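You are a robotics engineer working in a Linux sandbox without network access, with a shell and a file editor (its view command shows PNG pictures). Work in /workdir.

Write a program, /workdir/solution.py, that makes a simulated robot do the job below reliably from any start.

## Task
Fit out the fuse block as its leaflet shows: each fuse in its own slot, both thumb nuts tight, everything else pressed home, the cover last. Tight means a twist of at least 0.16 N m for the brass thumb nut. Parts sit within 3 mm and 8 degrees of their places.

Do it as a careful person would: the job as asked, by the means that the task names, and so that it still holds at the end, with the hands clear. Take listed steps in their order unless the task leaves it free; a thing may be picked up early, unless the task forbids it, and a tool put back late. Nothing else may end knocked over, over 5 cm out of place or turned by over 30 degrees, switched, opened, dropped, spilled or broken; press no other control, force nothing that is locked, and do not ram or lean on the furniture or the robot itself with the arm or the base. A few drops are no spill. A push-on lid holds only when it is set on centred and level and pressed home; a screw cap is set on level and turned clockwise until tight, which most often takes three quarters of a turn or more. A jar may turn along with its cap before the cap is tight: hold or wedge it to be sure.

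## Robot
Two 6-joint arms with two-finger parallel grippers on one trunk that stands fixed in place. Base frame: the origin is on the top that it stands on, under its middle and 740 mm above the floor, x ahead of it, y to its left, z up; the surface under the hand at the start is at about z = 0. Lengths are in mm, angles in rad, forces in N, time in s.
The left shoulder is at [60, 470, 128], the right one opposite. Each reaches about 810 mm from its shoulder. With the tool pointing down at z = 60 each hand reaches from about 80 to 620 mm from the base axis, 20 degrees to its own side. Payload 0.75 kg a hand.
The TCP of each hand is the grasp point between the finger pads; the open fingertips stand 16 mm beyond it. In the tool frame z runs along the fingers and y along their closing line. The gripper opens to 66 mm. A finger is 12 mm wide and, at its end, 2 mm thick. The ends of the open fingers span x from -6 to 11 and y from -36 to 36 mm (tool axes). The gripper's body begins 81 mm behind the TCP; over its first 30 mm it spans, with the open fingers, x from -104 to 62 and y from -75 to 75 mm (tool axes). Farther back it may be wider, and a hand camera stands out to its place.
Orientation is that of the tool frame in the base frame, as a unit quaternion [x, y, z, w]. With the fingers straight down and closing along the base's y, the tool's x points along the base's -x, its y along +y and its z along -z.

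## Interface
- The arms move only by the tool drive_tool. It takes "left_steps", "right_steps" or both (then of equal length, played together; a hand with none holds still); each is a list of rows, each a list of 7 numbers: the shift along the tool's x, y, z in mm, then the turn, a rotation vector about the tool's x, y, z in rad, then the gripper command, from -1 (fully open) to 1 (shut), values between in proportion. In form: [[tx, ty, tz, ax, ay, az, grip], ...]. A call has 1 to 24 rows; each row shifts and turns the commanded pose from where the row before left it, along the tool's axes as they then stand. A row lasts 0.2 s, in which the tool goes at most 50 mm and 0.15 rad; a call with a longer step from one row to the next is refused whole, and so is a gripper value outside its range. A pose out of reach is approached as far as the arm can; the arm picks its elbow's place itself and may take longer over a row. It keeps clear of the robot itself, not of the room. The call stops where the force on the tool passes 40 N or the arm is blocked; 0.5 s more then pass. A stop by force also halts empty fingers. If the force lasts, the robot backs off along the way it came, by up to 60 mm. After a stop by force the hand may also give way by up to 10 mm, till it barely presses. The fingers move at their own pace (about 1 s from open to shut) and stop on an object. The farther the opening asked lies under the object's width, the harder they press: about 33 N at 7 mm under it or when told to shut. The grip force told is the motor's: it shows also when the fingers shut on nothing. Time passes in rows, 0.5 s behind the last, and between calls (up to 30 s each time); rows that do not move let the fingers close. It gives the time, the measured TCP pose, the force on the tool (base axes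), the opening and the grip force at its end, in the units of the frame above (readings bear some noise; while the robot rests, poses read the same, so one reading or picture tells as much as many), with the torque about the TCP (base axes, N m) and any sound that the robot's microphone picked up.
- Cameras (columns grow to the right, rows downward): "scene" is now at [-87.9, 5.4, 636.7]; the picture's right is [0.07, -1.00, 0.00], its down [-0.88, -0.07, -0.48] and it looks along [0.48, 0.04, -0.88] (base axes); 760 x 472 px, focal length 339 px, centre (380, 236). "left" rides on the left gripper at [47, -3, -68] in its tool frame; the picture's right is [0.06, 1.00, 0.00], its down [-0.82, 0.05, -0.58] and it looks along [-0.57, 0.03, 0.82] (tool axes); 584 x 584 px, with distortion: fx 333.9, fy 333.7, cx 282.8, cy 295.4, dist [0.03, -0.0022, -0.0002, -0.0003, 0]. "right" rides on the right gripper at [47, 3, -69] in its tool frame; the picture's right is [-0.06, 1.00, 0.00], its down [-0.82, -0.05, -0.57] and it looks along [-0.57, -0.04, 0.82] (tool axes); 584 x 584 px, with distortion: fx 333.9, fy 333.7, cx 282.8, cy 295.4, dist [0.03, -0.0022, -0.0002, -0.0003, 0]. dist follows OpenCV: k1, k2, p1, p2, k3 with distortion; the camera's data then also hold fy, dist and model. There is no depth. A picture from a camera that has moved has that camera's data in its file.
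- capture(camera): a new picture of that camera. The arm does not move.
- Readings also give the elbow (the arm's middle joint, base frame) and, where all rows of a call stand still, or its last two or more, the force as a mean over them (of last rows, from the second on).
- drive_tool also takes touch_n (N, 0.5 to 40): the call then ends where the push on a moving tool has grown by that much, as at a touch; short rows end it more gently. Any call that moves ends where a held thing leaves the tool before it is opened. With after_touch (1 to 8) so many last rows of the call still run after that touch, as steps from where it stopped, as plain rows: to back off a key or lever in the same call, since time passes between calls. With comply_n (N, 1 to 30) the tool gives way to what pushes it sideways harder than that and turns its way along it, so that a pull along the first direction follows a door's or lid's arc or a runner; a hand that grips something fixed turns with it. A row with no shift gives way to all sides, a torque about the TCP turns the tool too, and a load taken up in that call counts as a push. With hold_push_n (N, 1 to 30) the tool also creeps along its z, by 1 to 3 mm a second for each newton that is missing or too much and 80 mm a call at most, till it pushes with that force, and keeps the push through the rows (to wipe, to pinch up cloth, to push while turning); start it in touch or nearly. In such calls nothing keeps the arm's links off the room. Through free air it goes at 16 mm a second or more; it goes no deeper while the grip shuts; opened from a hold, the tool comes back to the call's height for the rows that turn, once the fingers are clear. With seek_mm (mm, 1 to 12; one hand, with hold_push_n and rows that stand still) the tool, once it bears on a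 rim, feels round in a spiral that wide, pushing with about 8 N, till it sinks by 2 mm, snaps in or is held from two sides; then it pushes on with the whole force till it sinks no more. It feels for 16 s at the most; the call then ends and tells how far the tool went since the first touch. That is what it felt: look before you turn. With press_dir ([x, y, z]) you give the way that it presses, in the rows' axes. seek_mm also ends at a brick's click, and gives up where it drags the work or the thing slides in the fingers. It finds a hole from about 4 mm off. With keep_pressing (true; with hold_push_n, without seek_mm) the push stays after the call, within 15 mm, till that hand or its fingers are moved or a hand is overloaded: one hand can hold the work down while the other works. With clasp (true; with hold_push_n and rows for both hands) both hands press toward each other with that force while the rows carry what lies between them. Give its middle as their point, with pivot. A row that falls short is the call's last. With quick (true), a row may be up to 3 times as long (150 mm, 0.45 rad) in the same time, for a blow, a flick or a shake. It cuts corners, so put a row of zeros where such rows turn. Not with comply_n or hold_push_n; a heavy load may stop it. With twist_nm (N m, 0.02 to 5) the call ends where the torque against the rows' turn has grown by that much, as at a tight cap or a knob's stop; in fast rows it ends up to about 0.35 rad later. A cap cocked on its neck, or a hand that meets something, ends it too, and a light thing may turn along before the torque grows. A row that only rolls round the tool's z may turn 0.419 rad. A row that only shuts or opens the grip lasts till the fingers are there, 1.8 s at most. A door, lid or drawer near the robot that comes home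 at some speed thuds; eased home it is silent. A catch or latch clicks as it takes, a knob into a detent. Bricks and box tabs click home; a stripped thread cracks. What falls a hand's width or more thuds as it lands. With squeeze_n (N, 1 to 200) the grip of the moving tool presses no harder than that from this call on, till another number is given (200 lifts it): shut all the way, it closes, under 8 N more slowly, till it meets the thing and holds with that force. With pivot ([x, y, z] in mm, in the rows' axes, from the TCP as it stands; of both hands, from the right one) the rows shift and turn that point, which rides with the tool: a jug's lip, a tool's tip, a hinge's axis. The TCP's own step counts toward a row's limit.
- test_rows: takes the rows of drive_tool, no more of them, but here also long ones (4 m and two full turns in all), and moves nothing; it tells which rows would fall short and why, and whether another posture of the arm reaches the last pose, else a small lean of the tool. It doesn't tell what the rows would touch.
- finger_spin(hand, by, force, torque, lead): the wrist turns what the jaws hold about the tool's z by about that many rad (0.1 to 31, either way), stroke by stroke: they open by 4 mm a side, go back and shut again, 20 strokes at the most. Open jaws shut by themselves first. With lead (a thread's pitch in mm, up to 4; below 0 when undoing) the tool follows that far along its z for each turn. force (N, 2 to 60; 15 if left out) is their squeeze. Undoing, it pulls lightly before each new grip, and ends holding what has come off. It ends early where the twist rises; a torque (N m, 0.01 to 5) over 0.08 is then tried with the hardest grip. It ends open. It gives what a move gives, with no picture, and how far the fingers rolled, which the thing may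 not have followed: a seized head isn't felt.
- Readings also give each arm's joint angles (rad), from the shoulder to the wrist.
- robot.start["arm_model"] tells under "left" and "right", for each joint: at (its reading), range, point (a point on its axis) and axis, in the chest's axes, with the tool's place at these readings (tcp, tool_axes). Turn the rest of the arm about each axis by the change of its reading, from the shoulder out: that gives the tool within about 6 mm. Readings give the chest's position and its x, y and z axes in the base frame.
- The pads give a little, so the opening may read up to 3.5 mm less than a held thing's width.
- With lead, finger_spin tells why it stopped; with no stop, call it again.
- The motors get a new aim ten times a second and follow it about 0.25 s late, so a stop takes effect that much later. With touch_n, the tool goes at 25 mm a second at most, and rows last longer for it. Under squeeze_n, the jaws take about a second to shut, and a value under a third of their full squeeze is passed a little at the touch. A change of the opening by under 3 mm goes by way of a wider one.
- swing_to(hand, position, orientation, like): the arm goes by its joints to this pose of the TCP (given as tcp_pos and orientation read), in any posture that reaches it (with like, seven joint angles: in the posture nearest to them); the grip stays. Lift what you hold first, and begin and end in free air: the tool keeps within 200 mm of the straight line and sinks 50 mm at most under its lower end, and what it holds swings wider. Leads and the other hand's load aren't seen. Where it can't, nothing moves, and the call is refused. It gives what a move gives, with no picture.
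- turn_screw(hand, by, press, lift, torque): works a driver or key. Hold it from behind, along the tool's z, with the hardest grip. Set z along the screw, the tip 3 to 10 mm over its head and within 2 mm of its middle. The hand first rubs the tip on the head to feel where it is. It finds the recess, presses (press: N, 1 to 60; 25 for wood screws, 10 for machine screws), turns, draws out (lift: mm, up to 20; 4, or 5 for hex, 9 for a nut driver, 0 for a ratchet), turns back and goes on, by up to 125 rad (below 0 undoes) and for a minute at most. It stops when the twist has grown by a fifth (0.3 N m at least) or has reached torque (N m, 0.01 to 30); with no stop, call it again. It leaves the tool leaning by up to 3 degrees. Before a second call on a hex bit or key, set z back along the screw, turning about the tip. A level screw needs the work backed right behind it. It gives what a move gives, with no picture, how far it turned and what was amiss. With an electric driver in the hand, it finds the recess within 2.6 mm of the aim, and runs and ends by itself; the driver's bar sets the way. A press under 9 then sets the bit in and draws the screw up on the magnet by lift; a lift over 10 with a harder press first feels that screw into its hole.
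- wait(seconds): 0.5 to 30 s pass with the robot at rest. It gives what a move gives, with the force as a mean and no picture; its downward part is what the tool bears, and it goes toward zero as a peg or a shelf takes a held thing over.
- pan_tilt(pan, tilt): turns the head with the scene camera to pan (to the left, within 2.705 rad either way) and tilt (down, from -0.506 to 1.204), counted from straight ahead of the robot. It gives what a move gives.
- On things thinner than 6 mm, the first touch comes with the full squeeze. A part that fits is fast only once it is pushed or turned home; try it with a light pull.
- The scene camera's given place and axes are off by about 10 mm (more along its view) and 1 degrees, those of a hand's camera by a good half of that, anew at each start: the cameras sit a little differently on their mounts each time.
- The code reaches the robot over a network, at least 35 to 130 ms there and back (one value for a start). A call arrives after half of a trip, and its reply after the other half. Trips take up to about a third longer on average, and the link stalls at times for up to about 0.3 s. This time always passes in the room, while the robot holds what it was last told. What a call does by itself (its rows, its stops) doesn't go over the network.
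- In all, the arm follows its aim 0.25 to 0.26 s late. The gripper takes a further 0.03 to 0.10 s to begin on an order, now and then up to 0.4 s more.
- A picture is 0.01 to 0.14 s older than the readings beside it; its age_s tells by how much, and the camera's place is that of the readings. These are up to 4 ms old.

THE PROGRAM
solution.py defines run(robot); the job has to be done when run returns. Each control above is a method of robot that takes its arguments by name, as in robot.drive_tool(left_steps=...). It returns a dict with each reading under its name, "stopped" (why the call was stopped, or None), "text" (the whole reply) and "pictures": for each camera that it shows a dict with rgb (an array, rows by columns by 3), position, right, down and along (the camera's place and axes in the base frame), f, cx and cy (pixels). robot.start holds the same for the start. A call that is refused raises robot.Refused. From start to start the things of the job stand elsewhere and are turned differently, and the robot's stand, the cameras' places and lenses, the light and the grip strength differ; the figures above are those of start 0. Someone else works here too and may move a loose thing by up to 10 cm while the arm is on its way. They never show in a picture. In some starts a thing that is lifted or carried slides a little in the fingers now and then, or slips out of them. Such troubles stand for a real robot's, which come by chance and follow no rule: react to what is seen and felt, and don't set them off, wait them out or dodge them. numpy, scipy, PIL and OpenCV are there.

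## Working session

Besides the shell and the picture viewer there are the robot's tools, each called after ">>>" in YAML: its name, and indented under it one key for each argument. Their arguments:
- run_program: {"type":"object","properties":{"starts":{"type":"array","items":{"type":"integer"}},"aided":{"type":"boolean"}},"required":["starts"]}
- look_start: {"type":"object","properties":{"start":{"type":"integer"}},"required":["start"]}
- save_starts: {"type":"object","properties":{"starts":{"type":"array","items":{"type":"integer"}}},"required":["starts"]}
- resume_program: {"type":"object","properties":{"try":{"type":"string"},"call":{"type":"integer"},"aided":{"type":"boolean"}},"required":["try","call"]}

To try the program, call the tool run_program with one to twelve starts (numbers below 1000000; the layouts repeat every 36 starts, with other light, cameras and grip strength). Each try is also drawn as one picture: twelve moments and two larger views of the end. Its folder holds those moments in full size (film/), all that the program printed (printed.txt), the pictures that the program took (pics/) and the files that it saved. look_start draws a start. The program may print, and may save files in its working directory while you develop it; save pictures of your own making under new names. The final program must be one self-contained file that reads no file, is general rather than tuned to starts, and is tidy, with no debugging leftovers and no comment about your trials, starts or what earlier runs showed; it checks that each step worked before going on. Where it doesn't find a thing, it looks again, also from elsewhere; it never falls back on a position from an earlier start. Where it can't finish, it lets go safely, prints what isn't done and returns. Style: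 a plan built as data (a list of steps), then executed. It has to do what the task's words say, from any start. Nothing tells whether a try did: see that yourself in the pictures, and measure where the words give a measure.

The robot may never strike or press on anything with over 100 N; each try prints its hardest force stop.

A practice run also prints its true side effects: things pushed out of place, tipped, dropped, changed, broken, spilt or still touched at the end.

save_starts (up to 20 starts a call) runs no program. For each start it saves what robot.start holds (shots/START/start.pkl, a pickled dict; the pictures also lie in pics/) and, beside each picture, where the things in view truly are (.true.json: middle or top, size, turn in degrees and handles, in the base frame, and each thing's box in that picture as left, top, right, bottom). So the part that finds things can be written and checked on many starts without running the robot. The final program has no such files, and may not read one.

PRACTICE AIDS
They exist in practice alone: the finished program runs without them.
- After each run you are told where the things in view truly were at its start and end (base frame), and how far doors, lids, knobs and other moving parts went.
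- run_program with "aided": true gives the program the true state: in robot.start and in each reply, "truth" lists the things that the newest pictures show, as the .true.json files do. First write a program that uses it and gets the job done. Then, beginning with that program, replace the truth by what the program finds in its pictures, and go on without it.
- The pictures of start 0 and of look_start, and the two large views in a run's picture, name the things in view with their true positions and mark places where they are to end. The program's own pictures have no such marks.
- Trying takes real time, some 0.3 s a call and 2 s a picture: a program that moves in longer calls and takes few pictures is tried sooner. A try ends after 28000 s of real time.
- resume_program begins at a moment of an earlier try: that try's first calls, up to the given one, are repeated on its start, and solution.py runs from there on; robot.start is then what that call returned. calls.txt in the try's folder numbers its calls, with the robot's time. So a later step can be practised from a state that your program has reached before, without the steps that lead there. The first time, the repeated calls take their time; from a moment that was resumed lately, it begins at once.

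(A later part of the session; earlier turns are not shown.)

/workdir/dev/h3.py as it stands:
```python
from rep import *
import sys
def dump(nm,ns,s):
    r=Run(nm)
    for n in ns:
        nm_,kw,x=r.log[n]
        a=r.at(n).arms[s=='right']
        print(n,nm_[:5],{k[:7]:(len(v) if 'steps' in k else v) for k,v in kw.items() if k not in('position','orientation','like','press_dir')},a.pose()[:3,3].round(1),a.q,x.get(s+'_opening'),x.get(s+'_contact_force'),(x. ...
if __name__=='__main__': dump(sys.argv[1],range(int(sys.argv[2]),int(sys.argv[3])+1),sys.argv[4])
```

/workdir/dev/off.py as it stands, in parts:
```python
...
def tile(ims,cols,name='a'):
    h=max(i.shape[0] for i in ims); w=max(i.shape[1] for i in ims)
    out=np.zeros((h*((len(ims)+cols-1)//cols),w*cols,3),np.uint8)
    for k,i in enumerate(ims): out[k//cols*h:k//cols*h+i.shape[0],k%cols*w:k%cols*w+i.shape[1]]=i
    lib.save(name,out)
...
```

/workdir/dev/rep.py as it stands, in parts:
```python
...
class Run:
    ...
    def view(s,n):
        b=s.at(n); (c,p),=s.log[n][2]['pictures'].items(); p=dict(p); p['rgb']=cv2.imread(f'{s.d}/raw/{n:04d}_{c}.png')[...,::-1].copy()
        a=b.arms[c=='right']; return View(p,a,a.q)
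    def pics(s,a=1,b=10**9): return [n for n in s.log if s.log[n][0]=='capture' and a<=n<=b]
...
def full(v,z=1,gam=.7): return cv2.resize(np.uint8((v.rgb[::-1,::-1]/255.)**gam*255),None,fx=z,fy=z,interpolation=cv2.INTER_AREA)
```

```bash
cd /workdir; cat > dev/dt.sh <<'E'
for d in "$@"; do echo "== $d"; grep -E "HELD.*after|SETBACK|ident|GAVE|drag |STOP|TIMEOUT| put |CRASH" $d/out.txt | grep -v "ident . None true None" | sed 's/^ *\([0-9]*\) *[0-9.]* */\1 /; s/\.0\b//g; s/SETBACK dropped on purpose/DROP/; s/ident /i/; s/true (\[[^,]*,[^,]*, \([^]]*\)\], \([0-9]*\))/(z\1 t\2)/; s/put \(.\)[a-z]* .*/put\1/; s/true None/(-)/; s/SETBACK/!!/; s/STOP stopped in row.*limit at/F/; s/drag .*/drag/; s/after drop believed//' | cut -c1-48 | tr '\n' ';' | sed 's/;\([0-9]* HELD[^;]*\);/; \1\n/g' | cut -c1-${W:-700}; echo; done
E
bash dev/dt.sh runs/032_start{5,7,14,16}
```

```text
== runs/032_start5
48 i2 0 (z22 t0);56 putl;64 i1 0 (z22 t0);80 DROP;127 i2 74 (-);135 i2 94 (-);144 i2 91 (-);153 i2 0 (-);158 i4 175 (-);167 !! the fingers stand 36.6 mm apart on the fl;178 i2 23 (-);196 i2 166 (-);205 i2 0 (-);245 i2 97 (-);253 i2 0 (-);270 i2 114 (-);301 i2 89 (z15 t91);307 i4 89 (z15 t91);316 putr;323 i1 90 (z15 t91);328 i3 89 (z15 t91);339 putr;346 i1 179 (z22 t180);351 i3 179 (z22 t180);359 putr;367 i1 92 (z15 t91);372 i3 92 (z15 t91);380 putr;387 i1 0 (z22 t0);393 i3 0 (z22 t0); 403 HELD flasher  0 true 0
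403 putr;414 i2 0 (z7 t0);428 DROP;434 i2 0 (z7 t0);438 i4 0 (z7 t0); 448 HELD main fuse strip  0 true 0
448 putr;460 i2 0 (z7 t0);476 DROP;487 i2 0 (z7 t0);491 i4 0 (z7 t0);494 !! the thumb nut is not where it was seen;503 i2 0 (z7 t0);507 i4 0 (z7 t0); 520 HELD thumb nut  1 true 1
520 putr;532 i2 0 (z7 t0);545 DROP;555 i2 92 (z7 t90);559 i4 93 (z7 t90);567 putr;574 i1 0 (z7 t0);579 i3 0 (z7 t0); 589 HELD stud boot  1 true 1
589 putr;601 i2 0 (z18 t0);616 DROP;639 i2 95 (z14 t90);643 i4 90 (z14 t90);654 putl;662 i1 0 (z18 t0);667 i3 0 (z18 t0); 680 HELD relay  1 true 1
680 putl;692 i2 0 (z7 t0);707 DROP;716 i2 88 (z12 t90);720 i4 92 (z12 t90);731 putr;738 i1 90 (z11 t90);743 i3 93 (z11 t90);753 putr;760 i1 0 (z7 t0);764 i3 0 (z7 t0); 774 HELD thumb nut  1 true 0
774 putr;

== runs/032_start7
49 i2 0 (z7 t0);62 DROP;125 !! no main fuse strip is to be seen;130 i2 0 (z7 t0);145 DROP;155 i2 0 (z7 t0);159 i4 0 (z7 t0); 170 HELD thumb nut  1 true 1
170 putr;182 i2 0 (z7 t0);197 DROP;207 i2 0 (z7 t0);212 i4 0 (z7 t0); 224 HELD stud boot  1 true 1
224 putr;237 i2 0 (z18 t0);252 DROP;262 i2 0 (z18 t0);266 i4 0 (z18 t0); 276 HELD relay  0 true 0
276 putl;289 i2 0 (z22 t0);304 DROP;317 i2 0 (-);333 i2 0 (-);337 i4 177 (-);340 !! the flasher is not where it was seen;345 i2 165 (-);365 i2 92 (-);405 i2 0 (-);421 i2 84 (-);461 i2 90 (z15 t91);466 i4 90 (z15 t91);475 putr;482 i1 0 (z22 t0);486 i3 0 (z22 t0); 497 HELD flasher  0 true 1
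497 putr;510 i2 None (z7 t90);515 i2 0 (z7 t0);519 !! the stud boot is not where it was seen;530 i2 None (z7 t90);534 i2 0 (z7 t0);538 i4 0 (z7 t0);555 DROP;562 i2 0 (z7 t90);567 i4 None (z7 t90);574 i2 None (z7 t90);642 i2 None (z7 t90);647 i2 None (z7 t90);657 !! no stud boot is to be seen;

== runs/032_start14
49 i2 0 (z7 t0);63 DROP;74 i2 0 (z7 t0);78 i4 0 (z7 t0); 90 HELD thumb nut  0 true 0
90 putr;102 i2 0 (z7 t0);116 DROP;125 i2 0 (z7 t0);129 i4 None (z7 t0);143 i2 None (z7 t87);201 i2 None (z7 t87);205 i2 0 (z7 t0);209 i4 None (z7 t0);214 !! no stud boot is to be seen;219 i2 0 (z18 t0);228 !! the left arm does not reach there;228 putl;240 i2 0 (z18 t0);244 i4 0 (z18 t0);262 DROP;273 i2 179 (z18 t180);277 i4 178 (z18 t180);285 putl;286 STOP stopped in row 14 (left hand): the held;286 !! the left arm stopped in row 14 (left hand;304 i2 0 (z18 t0);308 i4 0 (z18 t0); 319 HELD relay  0 true 2
319 putl;330 i2 0 (z22 t0);347 DROP;361 i2 119 (-);365 i4 0 (-);369 !! the flasher is not where it was seen;374 i2 0 (-);378 i4 0 (-);382 !! the flasher is not where it was seen;387 i2 168 (-);391 i4 0 (-);401 !! the fingers stand 0.3 mm apart on the fla;407 i2 23 (-);420 i2 177 (-);424 i4 177 (-);434 putl;436 STOP stopped in row 18 (left hand): the held;436 !! the left arm stopped in row 18 (left hand;451 i2 89 (-);467 i2 90 (-);504 i2 76 (-);508 i4 0 (-);518 !! the fingers stand 0.2 mm apart on the fla;520 GAVE UP flasher;524 i2 0 (z7 t0);540 DROP;554 i2 0 (z7 t0);558 i4 0 (z7 t0); 571 HELD main fuse strip  1 true 1
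571 putr;584 i2 0 (z7 t0);600 DROP;606 i2 0 (z7 t0);610 i4 0 (z7 t0); 622 HELD thumb nut  2 true 1
622 putr;

== runs/032_start16
49 i2 0 (z7 t0);64 DROP;74 i2 0 (z7 t0);80 i4 0 (z7 t0); 90 HELD stud boot  1 true 1
90 putr;102 i2 0 (z18 t0);117 DROP;126 i2 0 (z18 t0);130 i4 0 (z18 t0); 140 HELD relay  1 true 0
140 putl;151 i2 0 (z22 t0);171 DROP;181 i2 90 (z15 t91);185 i4 92 (z15 t91);194 putr;201 i1 176 (z22 t0);205 i3 0 (z22 t0); 216 HELD flasher  1 true 1
216 putr;227 i2 0 (z7 t0);241 DROP;250 F 48 N (the readings are from after the stop;250 i1 91 (z9 t90);255 i3 91 (z9 t90);255 drag;263 F 67 N (the readings are from after the stop;265 F 44 N (the readings are from after the stop;267 STOP stopped in row 4 (right hand): the arm ;271 F 55 N (the readings are from after the stop;273 F 40 N (the readings are from after the stop;327 F 54 N (the readings are from after the stop;327 i1 88 (z9 t90);332 i3 None (z9 t90);332 !! no main fuse strip is to be seen;338 i2 0 (z7 t0);352 DROP;366 i2 0 (z7 t0);372 i4 0 (z7 t0); 385 HELD thumb nut  1 true 1
385 putr;397 i2 180 (z7 t180);401 i4 None (z7 t180);406 i2 0 (z7 t0);422 DROP;432 i2 179 (z7 t180);436 i4 None (z7 t180);505 i2 180 (z7 t180);509 i4 None (z7 t180);519 !! no stud boot is to be seen;
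```

```bash
cd /workdir/dev; python3 h3.py 032_start16 246 273 right | grep -v "captu\|left_st" | cut -c1-170; python3 h3.py 032_start3 68 73 right | cut -c1-170; cat > h5.py <<'E'
from rep import *
r=Run('032_start16')
ims=[full(r.view(n),0.8) for n in (249,253,255)]
r=Run('032_start3'); ims.append(full(r.view(r.pics(66,73)[-1]),0.8))
tile(ims,4)
E
python3 h5.py 2>&1 | tail -3; python3 - <<'E'
from rep import *
r=Run('032_start16'); print(r.pics(240,260))
E
```

```text
246 drive {'right_s': 15} [ 570.  -499.4   97.2] [-0.06  0.58  1.16  0.    1.38 -0.83] 66.1 [-2.6, 0.6, -0.2]  []
248 drive {'right_s': 15} [ 609.  -553.1   87.6] [-0.15  0.58  1.21  0.01  1.08  0.9 ] 66.1 [3.1, 0.2, -0.1]  []
250 drive {'right_s': 15} [ 601.2 -562.2  101.2] [-0.17  0.63  1.07  0.01  1.28  0.25] 66.1 [-4.5, 0.6, 2.6] stopped in row 7 (right hand): the force on the tool passed  
251 swing {'hand': 'right'} [ 599.6 -561.9  101.2] [-0.17  0.62  1.08  0.01  1.29  0.26] 66.1 [-3.2, 0.7, -1.7]  []
252 drive {'right_s': 5} [ 499.4 -538.9   70. ] [-0.16  0.39  1.57  0.01  1.17  0.05] 66.1 [2.7, -0.9, -0.9]  []
254 drive {'right_s': 15} [ 593.8 -479.9   77.6] [-0.02  0.69  1.03  0.01  1.4   1.92] 66.1 [-5.3, 0.2, -1.2]  []
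256 drive {'right_s': 1, 'squeeze': 200} [ 595.3 -479.4   77.8] [-0.02  0.7   1.02  0.    1.4   1.93] 0.2 [-0.4, -0.8, 0.2]  []
257 drive {'right_s': 24} [ 577.9 -532.8   59.7] [-0.12  0.67  1.14  0.    1.33 -1.57] 0.2 [3.2, 0.2, 0.2]  []
258 drive {'right_s': 7} [ 572.1 -546.    56.4] [-0.15  0.65  1.18  0.    1.3  -2.46] 0.2 [3.8, -0.7, -1.4]  []
259 drive {'right_s': 5} [ 570.5 -547.7   42.3] [-0.15  0.66  1.21  0.01  1.26 -2.46] 0.2 [0.9, -0.2, 1.4]  []
260 drive {'right_s': 7} [ 571.8 -547.3   35.5] [-0.15  0.67  1.22  0.01  1.24 -2.46] 0.2 [0.5, -0.6, 9.7]  []
261 drive {'right_s': 11} [ 615.2 -546.7   31.6] [-0.14  0.85  0.89  0.01  1.38 -2.45] 0.2 [-6.1, 1.6, 0.1]  []
262 drive {'right_s': 5} [ 615.2 -546.8   72.5] [-0.14  0.83  0.8   0.01  1.49 -2.45] 0.2 [1.0, 0.7, -1.3]  []
263 drive {'right_s': 24} [ 621.6 -512.5   78.6] [-0.08  0.8   0.83  0.01  1.45 -1.39] 65.4 [-0.3, 0.2, 0.6] stopped in row 10 (right hand): the force on the tool passed 
264 swing {'hand': 'right'} [ 621.7 -512.2   78.7] [-0.08  0.8   0.83  0.01  1.45 -1.39] 65.4 [1.8, -0.6, -0.4]  []
265 drive {'right_s': 7} [ 611.4 -530.3   96.9] [-0.11  0.82  0.72  0.    1.6  -1.01] 65.4 [-2.4, -0.4, 2.2] stopped in row 6 (right hand): the force on the tool passed  
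266 swing {'hand': 'right'} [ 610.8 -530.5   96.2] [-0.11  0.82  0.73  0.    1.6  -1.02] 65.4 [-0.6, -0.3, -0.7]  []
267 drive {'right_s': 16} [ 602.8 -525.6   99.5] [-0.1   0.8   0.76 -0.01  1.61 -0.94] 65.4 [-2.6, 0.9, -0.5] stopped in row 4 (right hand): the arm was blocked (hand on 
268 swing {'hand': 'right'} [ 602.3 -525.7   99.8] [-0.1   0.8   0.76 -0.    1.62 -0.94] 65.4 [-2.3, 0.0, -1.4]  []
269 drive {'right_s': 8} [ 618.4 -548.2  185.6] [-0.14  0.59  0.87  0.    1.41 -1.69] 65.4 [5.2, -0.9, 1.4]  []
271 drive {'right_s': 21} [ 611.3 -524.7  144.1] [-0.1   0.55  1.08  0.01  1.25 -0.31] 65.4 [-2.9, 0.7, -0.7] stopped in row 13 (right hand): the force on the tool passed
272 swing {'hand': 'right'} [ 610.4 -524.9  144.4] [-0.1   0.55  1.08  0.    1.26 -0.31] 65.4 [-1.7, -0.8, -0.7]  []
273 drive {'right_s': 6} [ 609.7 -559.3  147.2] [-0.17  0.67  0.84  0.02  1.48 -0.76] 65.4 [-13.5, 0.6, 2.3] stopped in row 5 (right hand): the force on the tool passed  
68 captu {'camera': 'right'} [ 539.7 -320.5   93.8] [ 0.3   0.39  1.51 -0.01  0.98  0.83] None None  []
69 drive {'right_s': 15} [ 539.3 -321.    95.6] [ 0.3   0.55  1.22 -0.02  1.37 -0.91] 66.2 [-3.2, -1.4, -0.8]  []
70 captu {'camera': 'right'} [ 539.3 -321.    95.6] [ 0.3   0.55  1.22 -0.02  1.37 -0.91] None None  []
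71 drive {'right_s': 14} [ 561.1 -279.2   85.6] [ 0.36  0.52  1.33 -0.01  1.05  0.83] 66.2 [2.9, 1.7, -0.8]  []
72 captu {'camera': 'right'} [ 561.1 -279.2   85.6] [ 0.36  0.52  1.33 -0.01  1.05  0.83] None None  []
73 drive {'right_s': 15} [ 555.4 -285.4   97.8] [ 0.36  0.53  1.26 -0.01  1.18  0.46] 66.2 [-0.2, -0.3, 0.8] stopped in row 5 (right hand): the force on the tool passed  
[245, 247, 249, 253, 255]
```

View /workdir/runs/032_start16/film.png

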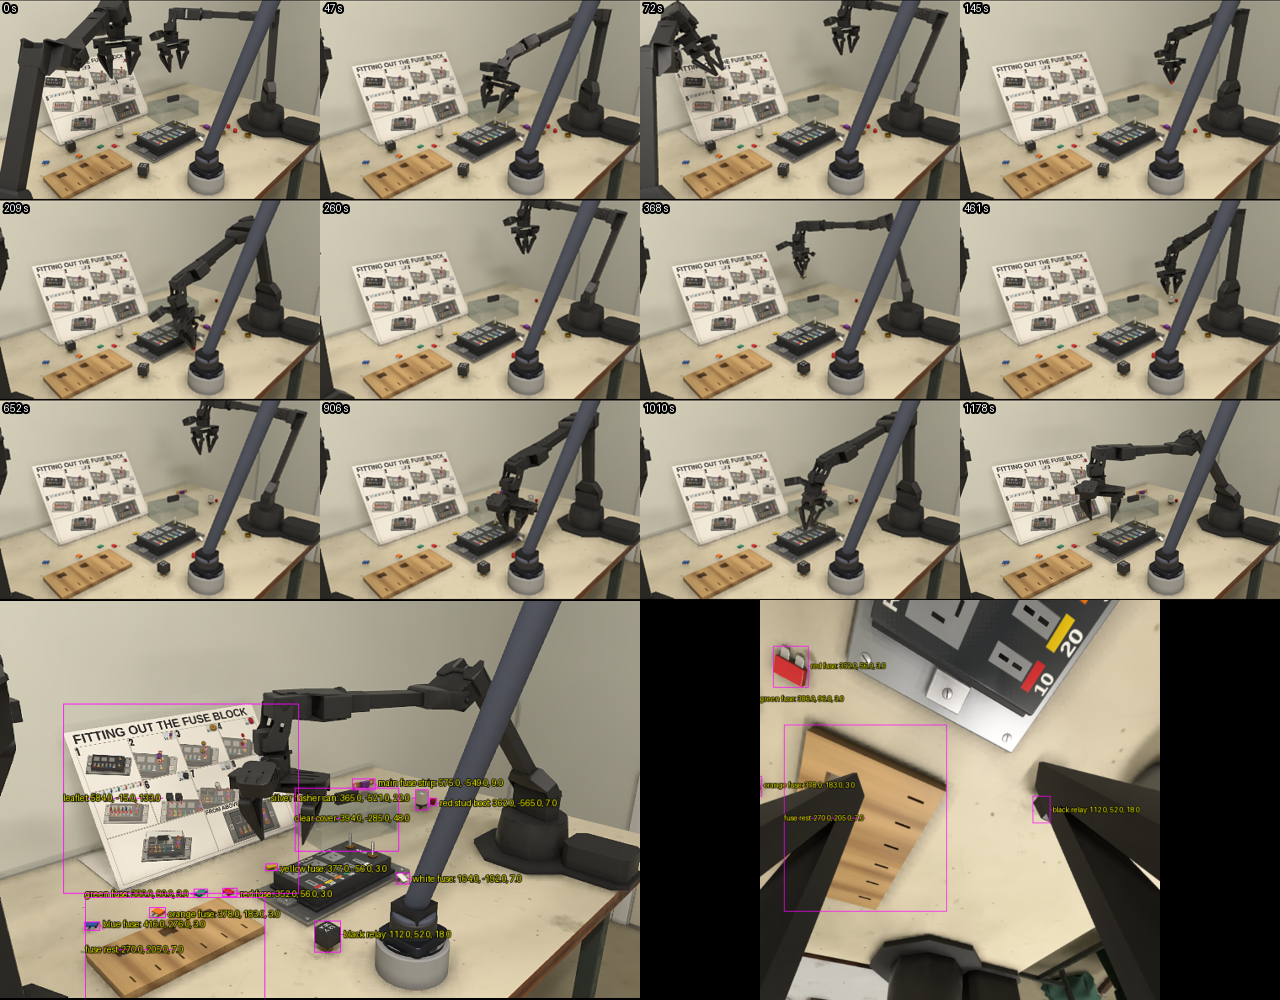

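```bash
cd /workdir && ls src dev && wc -l src/* && cat src/p1_base.py src/p2_arm.py
```

```text
dev:
__pycache__
a1.py
a10.py
a11.py
a2.py
a3.py
a4.py
a5.py
a6.py
a7.py
a8.py
a9.py
b1.py
b2.py
b3.py
b4.py
b5.py
b6.py
b7.py
b8.py
blk.py
c1.py
c2.py
c3.py
c4.py
c5.py
c6.py
c7.py
cases.pkl
d1.py
d2.py
d3.py
d4.py
d5.py
d6.py
dt.sh
e1.py
e2.py
e3.py
e4.py
ed1.py
ed2.py
ex.py
f1.py
f2.py
f3.py
fb.py
fb_old.py
final.py
g1.py
g2.py
g3.py
g4.py
g5.py
g6.py
g7.py
g8.py
g9.py
h1.py
h2.py
h3.py
h4.py
h5.py
harness.py
layouts.py
lib.py
mounts.pkl
o0.txt
o1.txt
obs.pkl
obs2.pkl
off.py
places.pkl
plot.py
rep.py
sub.py
t1.py
t2.py
t3.py
t4.py
v1.py
x_base.py

src:
p1_base.py
p2_arm.py
p3_vision.py
p4_shapes.py
p5_room.py
p6_parts.py
p7_search.py
p8_bench.py
p9_grasp.py
pa_job.py
   90 src/p1_base.py
  248 src/p2_arm.py
  306 src/p3_vision.py
  117 src/p4_shapes.py
  132 src/p5_room.py
   70 src/p6_parts.py
   86 src/p7_search.py
  270 src/p8_bench.py
  131 src/p9_grasp.py
  364 src/pa_job.py
 1814 total
"""Fit out the fuse block: strip, thumb nuts, boots, fuses, relays, flasher, cover.

Lengths are in mm and angles in rad. A pose is a 4 x 4 matrix, in the base frame unless its name says otherwise.
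"""
from contextlib import suppress
from dataclasses import dataclass, replace
from functools import cached_property, partial
from itertools import product

import cv2
import numpy as np
from scipy.spatial.transform import Rotation

cv2.setNumThreads(1)
PI = np.pi
DEG = PI / 180


class Setback(Exception):
    """A step did not work out; the message says what was seen or felt."""


class Lost(Setback):
    """A part is not found, wherever the hands look."""


# ---------------------------------------------------------------- poses

def shift(x=0.0, y=0.0, z=0.0):
    pose = np.eye(4)
    pose[:3, 3] = x, y, z
    return pose


def turn(x=0.0, y=0.0, z=0.0):
    pose = np.eye(4)
    pose[:3, :3] = cv2.Rodrigues(np.array([x, y, z], float))[0]
    return pose


def inv(pose):
    out = np.eye(4)
    out[:3, :3] = pose[:3, :3].T
    out[:3, 3] = -pose[:3, 3] @ pose[:3, :3]
    return out


def apply(pose, points):
    return np.asarray(points, float) @ pose[:3, :3].T + pose[:3, 3]


def rotvec(pose):
    return Rotation.from_matrix(pose[:3, :3]).as_rotvec()


def nudge(pose, step):
    """The pose shifted by step[:3] and turned about its own origin by step[3:], both along the outer axes."""
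    out = turn(*step[3:]) @ pose
    out[:3, 3] = pose[:3, 3] + step[:3]
    return out


def gap(start, end):
    """The step for which nudge(start, step) is end."""
    return np.r_[end[:3, 3] - start[:3, 3], rotvec(end[:3, :3] @ start[:3, :3].T)]


def heading(pose):
    return np.arctan2(pose[1, 0], pose[0, 0])


def wrap(angle, period=2 * PI):
    return (angle + period / 2) % period - period / 2


def norm(vectors):
    return np.sqrt(np.einsum("...i,...i", vectors, vectors))


def apart(a, b):
    return norm((a - b)[..., :2])


def jacobian(function, x, step=1e-2):
    value = function(x)
    return value, np.array([function(x + step * unit) - value for unit in np.eye(len(x))]).T / step


DOWN = turn(y=PI)
LEVER = np.array([1, 1, 1, 200, 200, 200.0])   # weighs shifts against turns
# ---------------------------------------------------------------- arm

MOVING_JOINTS = [0, 1, 3, 4, 5, 6]
UPPER_ARM = np.array([59.55, 0, 300.0])
FOREARM = 300.0
HAND_LENGTH = 199.7
FULL_OPENING = 66.0
FOOT, FOOT_BULGE = 122, 138   # how near to its axis an arm lets its fingers come, on the table and higher up
STIFFNESS = np.array([43, 265, 227, 10, 37, 10.4]) * 1000   # of the joints, N mm a rad


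class Chain:
    """Kinematics of one arm: waist, shoulder, elbow and a spherical wrist."""

    def __init__(self, model, chest):
        self.shoulder = np.array(model["point"][1]) + chest
        self.sense = np.sign(model["axis"][0][2])
        self.limits = np.array(model["range"])[MOVING_JOINTS]

    def frames(self, q):
        """The frames of waist, shoulder, elbow, forearm roll, wrist, hand roll and TCP."""
        steps = (shift(*self.shoulder) @ turn(z=self.sense * q[0]), turn(y=q[1]), shift(*UPPER_ARM) @ turn(y=q[2]),
                 shift(z=FOREARM) @ turn(z=self.sense * q[3]), turn(y=q[4]), turn(z=self.sense * q[5]),
                 shift(z=HAND_LENGTH))
        frames = [steps[0]]
        for step in steps[1:]:
            frames.append(frames[-1] @ step)
        return frames

    def pose(self, q):
        return self.frames(q)[-1]

    def jacobian(self, q):
        frames = self.frames(q)
        axes = np.array([f[:3, 2] * self.sense if j in (0, 3, 5) else f[:3, 1] for j, f in enumerate(frames[:6])])
        levers = frames[6][:3, 3] - np.array([f[:3, 3] for f in frames[:6]])
        return np.vstack([np.cross(axes, levers).T, axes.T])

    def solve(self, pose):
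        """Joint angles for the pose, with the elbow up and the wrist bent down; None if out of reach."""
        wrist = apply(pose, [0, 0, -HAND_LENGTH]) - self.shoulder
        upper, span = norm(UPPER_ARM), norm(wrist)
        if not 150 < span < upper + FOREARM - 10:
            return None
        azimuth = np.arctan2(wrist[1], wrist[0])
        slope = np.arctan2(norm(wrist[:2]), wrist[2])
        shoulder = (slope - np.arccos((upper ** 2 + span ** 2 - FOREARM ** 2) / (2 * upper * span))
                    - np.arctan2(UPPER_ARM[0], UPPER_ARM[2]))
        forearm = slope + np.arccos((FOREARM ** 2 + span ** 2 - upper ** 2) / (2 * FOREARM * span))
        rest = (turn(z=azimuth) @ turn(y=forearm)).T @ pose
        return np.array([self.sense * azimuth, shoulder, forearm - shoulder, self.sense * np.arctan2(rest[1, 2], rest[0, 2]),
                         np.arccos(np.clip(rest[2, 2], -1, 1)), self.sense * np.arctan2(rest[2, 1], -rest[2, 0])])


class Arm:
    """One arm with its hand camera. q holds the motors' readings; the true joints lie at q + offsets."""

    def __init__(self, robot, side):
        self.robot, self.side = robot, side
        start = robot.start
        self.chain = Chain(start["arm_model"][side], np.array([0, 0, round(start["chest position"][2])]))
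        self.offsets = np.zeros(6)
        self.lag = np.zeros(6)   # aim minus reading, for each joint
        self.bias = np.zeros(6)   # what the lag has been beyond the expected
        self.adrift = True       # whether the lag is only guessed, as after a stop
        self.grip = -1.0
        self.sounds = ""   # all that was heard since this was last emptied
        self.read(start)
        self.given_mount = inv(self.chain.pose(self.q)) @ given_pose(start["pictures"][side])
        self.mount = self.given_mount
        self.table_colour = None   # as this hand's camera sees it

    def read(self, reply):
        read_pose = shift(*reply[self.side + "_tcp_pos"])
        read_pose[:3, :3] = Rotation.from_quat(reply[self.side + "_orientation"]).as_matrix()
        q = np.array(reply[self.side + "_joint angles"])[MOVING_JOINTS]
        weights = np.array([15, 15, 15, 1500, 1500, 1500])   # the pose's reading refines the joints' coarser ones
        matrix = np.vstack([self.chain.jacobian(q) * weights[:, None], 1000 * np.eye(6)])
        wanted = np.r_[gap(self.chain.pose(q), read_pose) * weights, np.zeros(6)]
        self.q = q + np.linalg.lstsq(matrix, wanted, rcond=None)[0]
        self.opening = reply[self.side + "_opening"]
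        self.sounds += str(reply.get("heard", ""))
        self.reply = reply  #DBG

    def pose(self, q=None):
        return self.chain.pose((self.q if q is None else q) + self.offsets)

    def solve(self, pose):
        """The readings at which the hand has the pose; None if it is out of reach or beyond a joint's range."""
        q = self.chain.solve(pose)
        return None if q is None or self.leeway(q - self.offsets) < 0.03 else q - self.offsets

    def leeway(self, q):
        """How far the posture is from the joints' limits, from a folded elbow and from a straight wrist."""
        return min(np.min(q - self.chain.limits[:, 0]), np.min(self.chain.limits[:, 1] - q), 2.65 - q[2], q[4] - 0.1)

    def nearest(self, pose):
        """The readings for the pose, which is drawn toward the middle of the arm's range till it is in reach."""
        outward = (pose[:3, 3] - self.chain.shoulder) * [1, 1, 0]
        for pull in np.linspace(0, 350 - norm(outward), 20):
            q = self.solve(shift(*outward / norm(outward) * pull) @ pose)
            if q is not None:
                return q
        return None

    def from_foot(self, pose, opening):
        """How far the nearer finger stands from the axis of the arm's foot."""
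        return apart(apply(pose, [[0, -opening / 2, 0], [0, opening / 2, 0]]), self.chain.shoulder).min()

    def upward(self, pose):
        """The way up from the pose, for a mm of height. Near the arm's foot it leads outward too."""
        outward = (pose[:3, 3] - self.chain.shoulder) * [1, 1, 0]
        return outward / norm(outward) * np.clip((FOOT_BULGE + 30 - norm(outward)) / 20, 0, 0.7) + [0, 0, 1]

    def lifted(self, pose, height):
        near = np.clip(100 - pose[2, 3], 0, min(height, 60))
        return shift(*self.upward(pose) * near + [0, 0, height - near]) @ pose

    def look(self):
        return View(self.robot.capture(camera=self.side)["pictures"][self.side], self, self.q)

    def rows(self, aims):
        """Rows that lead the commanded pose through the given joint aims."""
        rows, last = [], self.q + self.lag
        for aim in aims:
            if len(rows) and np.abs(aim - last).max() < 1e-6:
                continue
            for count in range(1, 60):
                poses = [self.chain.pose(last + (aim - last) * i / count) for i in range(count + 1)]
                steps = [inv(a) @ b for a, b in zip(poses, poses[1:])]
                if all(norm(s[:3, 3]) < 45 and norm(rotvec(s)) < 0.145 for s in steps):
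                    break
            rows += [[*map(float, s[:3, 3]), *map(float, rotvec(s)), self.grip] for s in steps]
            last = aim
        return rows

    def drive(self, aims, rest=0, **options):
        """Goes through the aims, then rests for some rows. Gives the reason for a stop, or None."""
        rows = self.rows(aims) + [[0.0] * 6 + [self.grip]] * rest
        return self.play(rows, aims[-1] if len(aims) else self.q + self.lag, **options)

    def play(self, rows, aim, **options):
        for first in range(0, len(rows), 24):
            reply = self.robot.drive_tool(**{self.side + "_steps": rows[first:first + 24]}, **options)
            self.read(reply)
            if reply["stopped"]:
                self.lose_aim()
                return reply["stopped"]
        self.lag = aim - self.q
        return None

    def lose_aim(self):
        self.bias, self.adrift = np.zeros(6), True
        self.lag = self.expected_lag(self.q, 0)

    def set_opening(self, opening, **options):
        self.grip = float(np.clip(1 - 2 * opening / FULL_OPENING, -1, 1))
        return self.drive([], rest=1, **options)

    def expected_lag(self, q, direction):
        """How far each joint trails its aim: by its sag, and by its friction in the direction of travel."""
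        reach = norm((self.chain.frames(q)[4][:3, 3] - self.chain.shoulder)[:2])
        sag = np.array([0, -0.047 * reach, -10.5, 0, 0, 0])
        friction = np.array([4.5, 0.028 * reach, 9.0, 2.5, 2.0, 4.0])
        return (sag + friction * direction) / 1000 + self.bias

    def swing(self, q):
        """Goes to the joint angles by the joints, which also makes the commanded pose known."""
        self.bias = np.zeros(6)
        aim = q + self.expected_lag(q, 0)
        pose = self.chain.pose(aim)
        try:
            self.read(self.robot.swing_to(hand=self.side, position=pose[:3, 3].tolist(),
                                          orientation=Rotation.from_matrix(pose[:3, :3]).as_quat().tolist(),
                                          like=np.insert(aim, 2, 0).tolist()))
            self.lag, self.adrift = aim - self.q, False
        except self.robot.Refused:
            self.lose_aim()

    def move(self, pose, speed=25.0, learn=True):
        """One steady move to the pose, leading each joint by its lag."""
        goal = self.nearest(pose)
        if goal is None or np.abs(goal - self.q).max() > 1:
            raise Setback(f"the {self.side} arm is at the end of its range")
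        before, way = self.q, goal - self.q
        direction = np.sign(way) * (np.abs(way) > [0.001, 0.0015, 0.002, 0.002, 0.002, 0.004])
        lead = self.expected_lag(goal, direction)
        count = int(np.clip(norm(gap(self.pose(), pose) * LEVER) / (0.2 * speed) + 1.5, 1, 20))
        self.check(self.drive([before + lead + way * i / count for i in range(count + 1)]))
        if learn:
            self.bias += 0.5 * np.abs(direction) * np.clip(goal - self.q, -0.01, 0.01)

    def rise(self, height):
        self.move(self.lifted(self.pose(), height), 70, learn=False)

    def miss(self, pose):
        """How far the TCP lies from the pose, the height counting less."""
        return norm((self.pose() - pose)[:3, 3] * [1, 1, 0.3])

    def settle(self, pose, tolerance=1.1):
        """Moves through free air to the pose, and again while the TCP lies beyond the tolerance."""
        for count in range(6):
            if self.adrift:
                self.swing(self.q)
            self.move(pose)
            if self.miss(pose) < (tolerance if count < 2 else 2.2):
                return
            self.adrift = self.miss(pose) > 5
        raise Setback(f"the {self.side} hand does not settle where it is sent")

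    def press(self, force):
        """Bears down where the tool stands, beyond the joints' friction."""
        load = self.chain.jacobian(self.q)[2] * -force / STIFFNESS
        self.drive([self.q + load + self.expected_lag(self.q, np.array([0, 1, 0, 0, 0, 0]) * (force > 0))], rest=1)

    def seek(self, force, width):
        """Feels round for a hole below, and pushes into it."""
        if not self.drive([], 2, hold_push_n=force, seek_mm=width, press_dir=(-self.pose()[2, :3]).tolist()):
            self.swing(self.q)

    def roll(self, angle, step, **options):
        """Rolls the tool about its z in rows of that step. Gives the reason for a stop, or None."""
        count = int(abs(angle) / step) + 1
        aim = self.q + self.lag + np.eye(6)[5] * angle * self.chain.sense
        return self.play([[0.0] * 5 + [float(angle / count), self.grip]] * count, aim, **options)

    def follow(self, path, rest=1):
        """Travels through the postures."""
        if self.adrift:
            self.swing(self.q)
        self.bias = np.zeros(6)
        self.check(self.drive([q + self.expected_lag(q, 0) for q in path], rest))
        if self.miss(self.pose(path[-1])) > 40:
            note("fell far short", self.side, gap(self.pose(), self.pose(path[-1])), path[-1])  #DBG
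            self.lose_aim()
            raise Setback(f"the {self.side} arm falls short")
        if norm(gap(self.pose(), self.pose(path[-1])) * LEVER) > 20:
            note("fell short", self.side, gap(self.pose(), self.pose(path[-1])), path[-1])  #DBG
            self.swing(path[-1])

    @property
    def snapped(self):
        """Whether a part was heard to snap in, and not to pop out after that."""
        return self.sounds.rfind("snap") > self.sounds.rfind("pop")

    def check(self, stop):
        if stop:
            raise Setback(f"the {self.side} arm {stop.split(';')[0]}")
```

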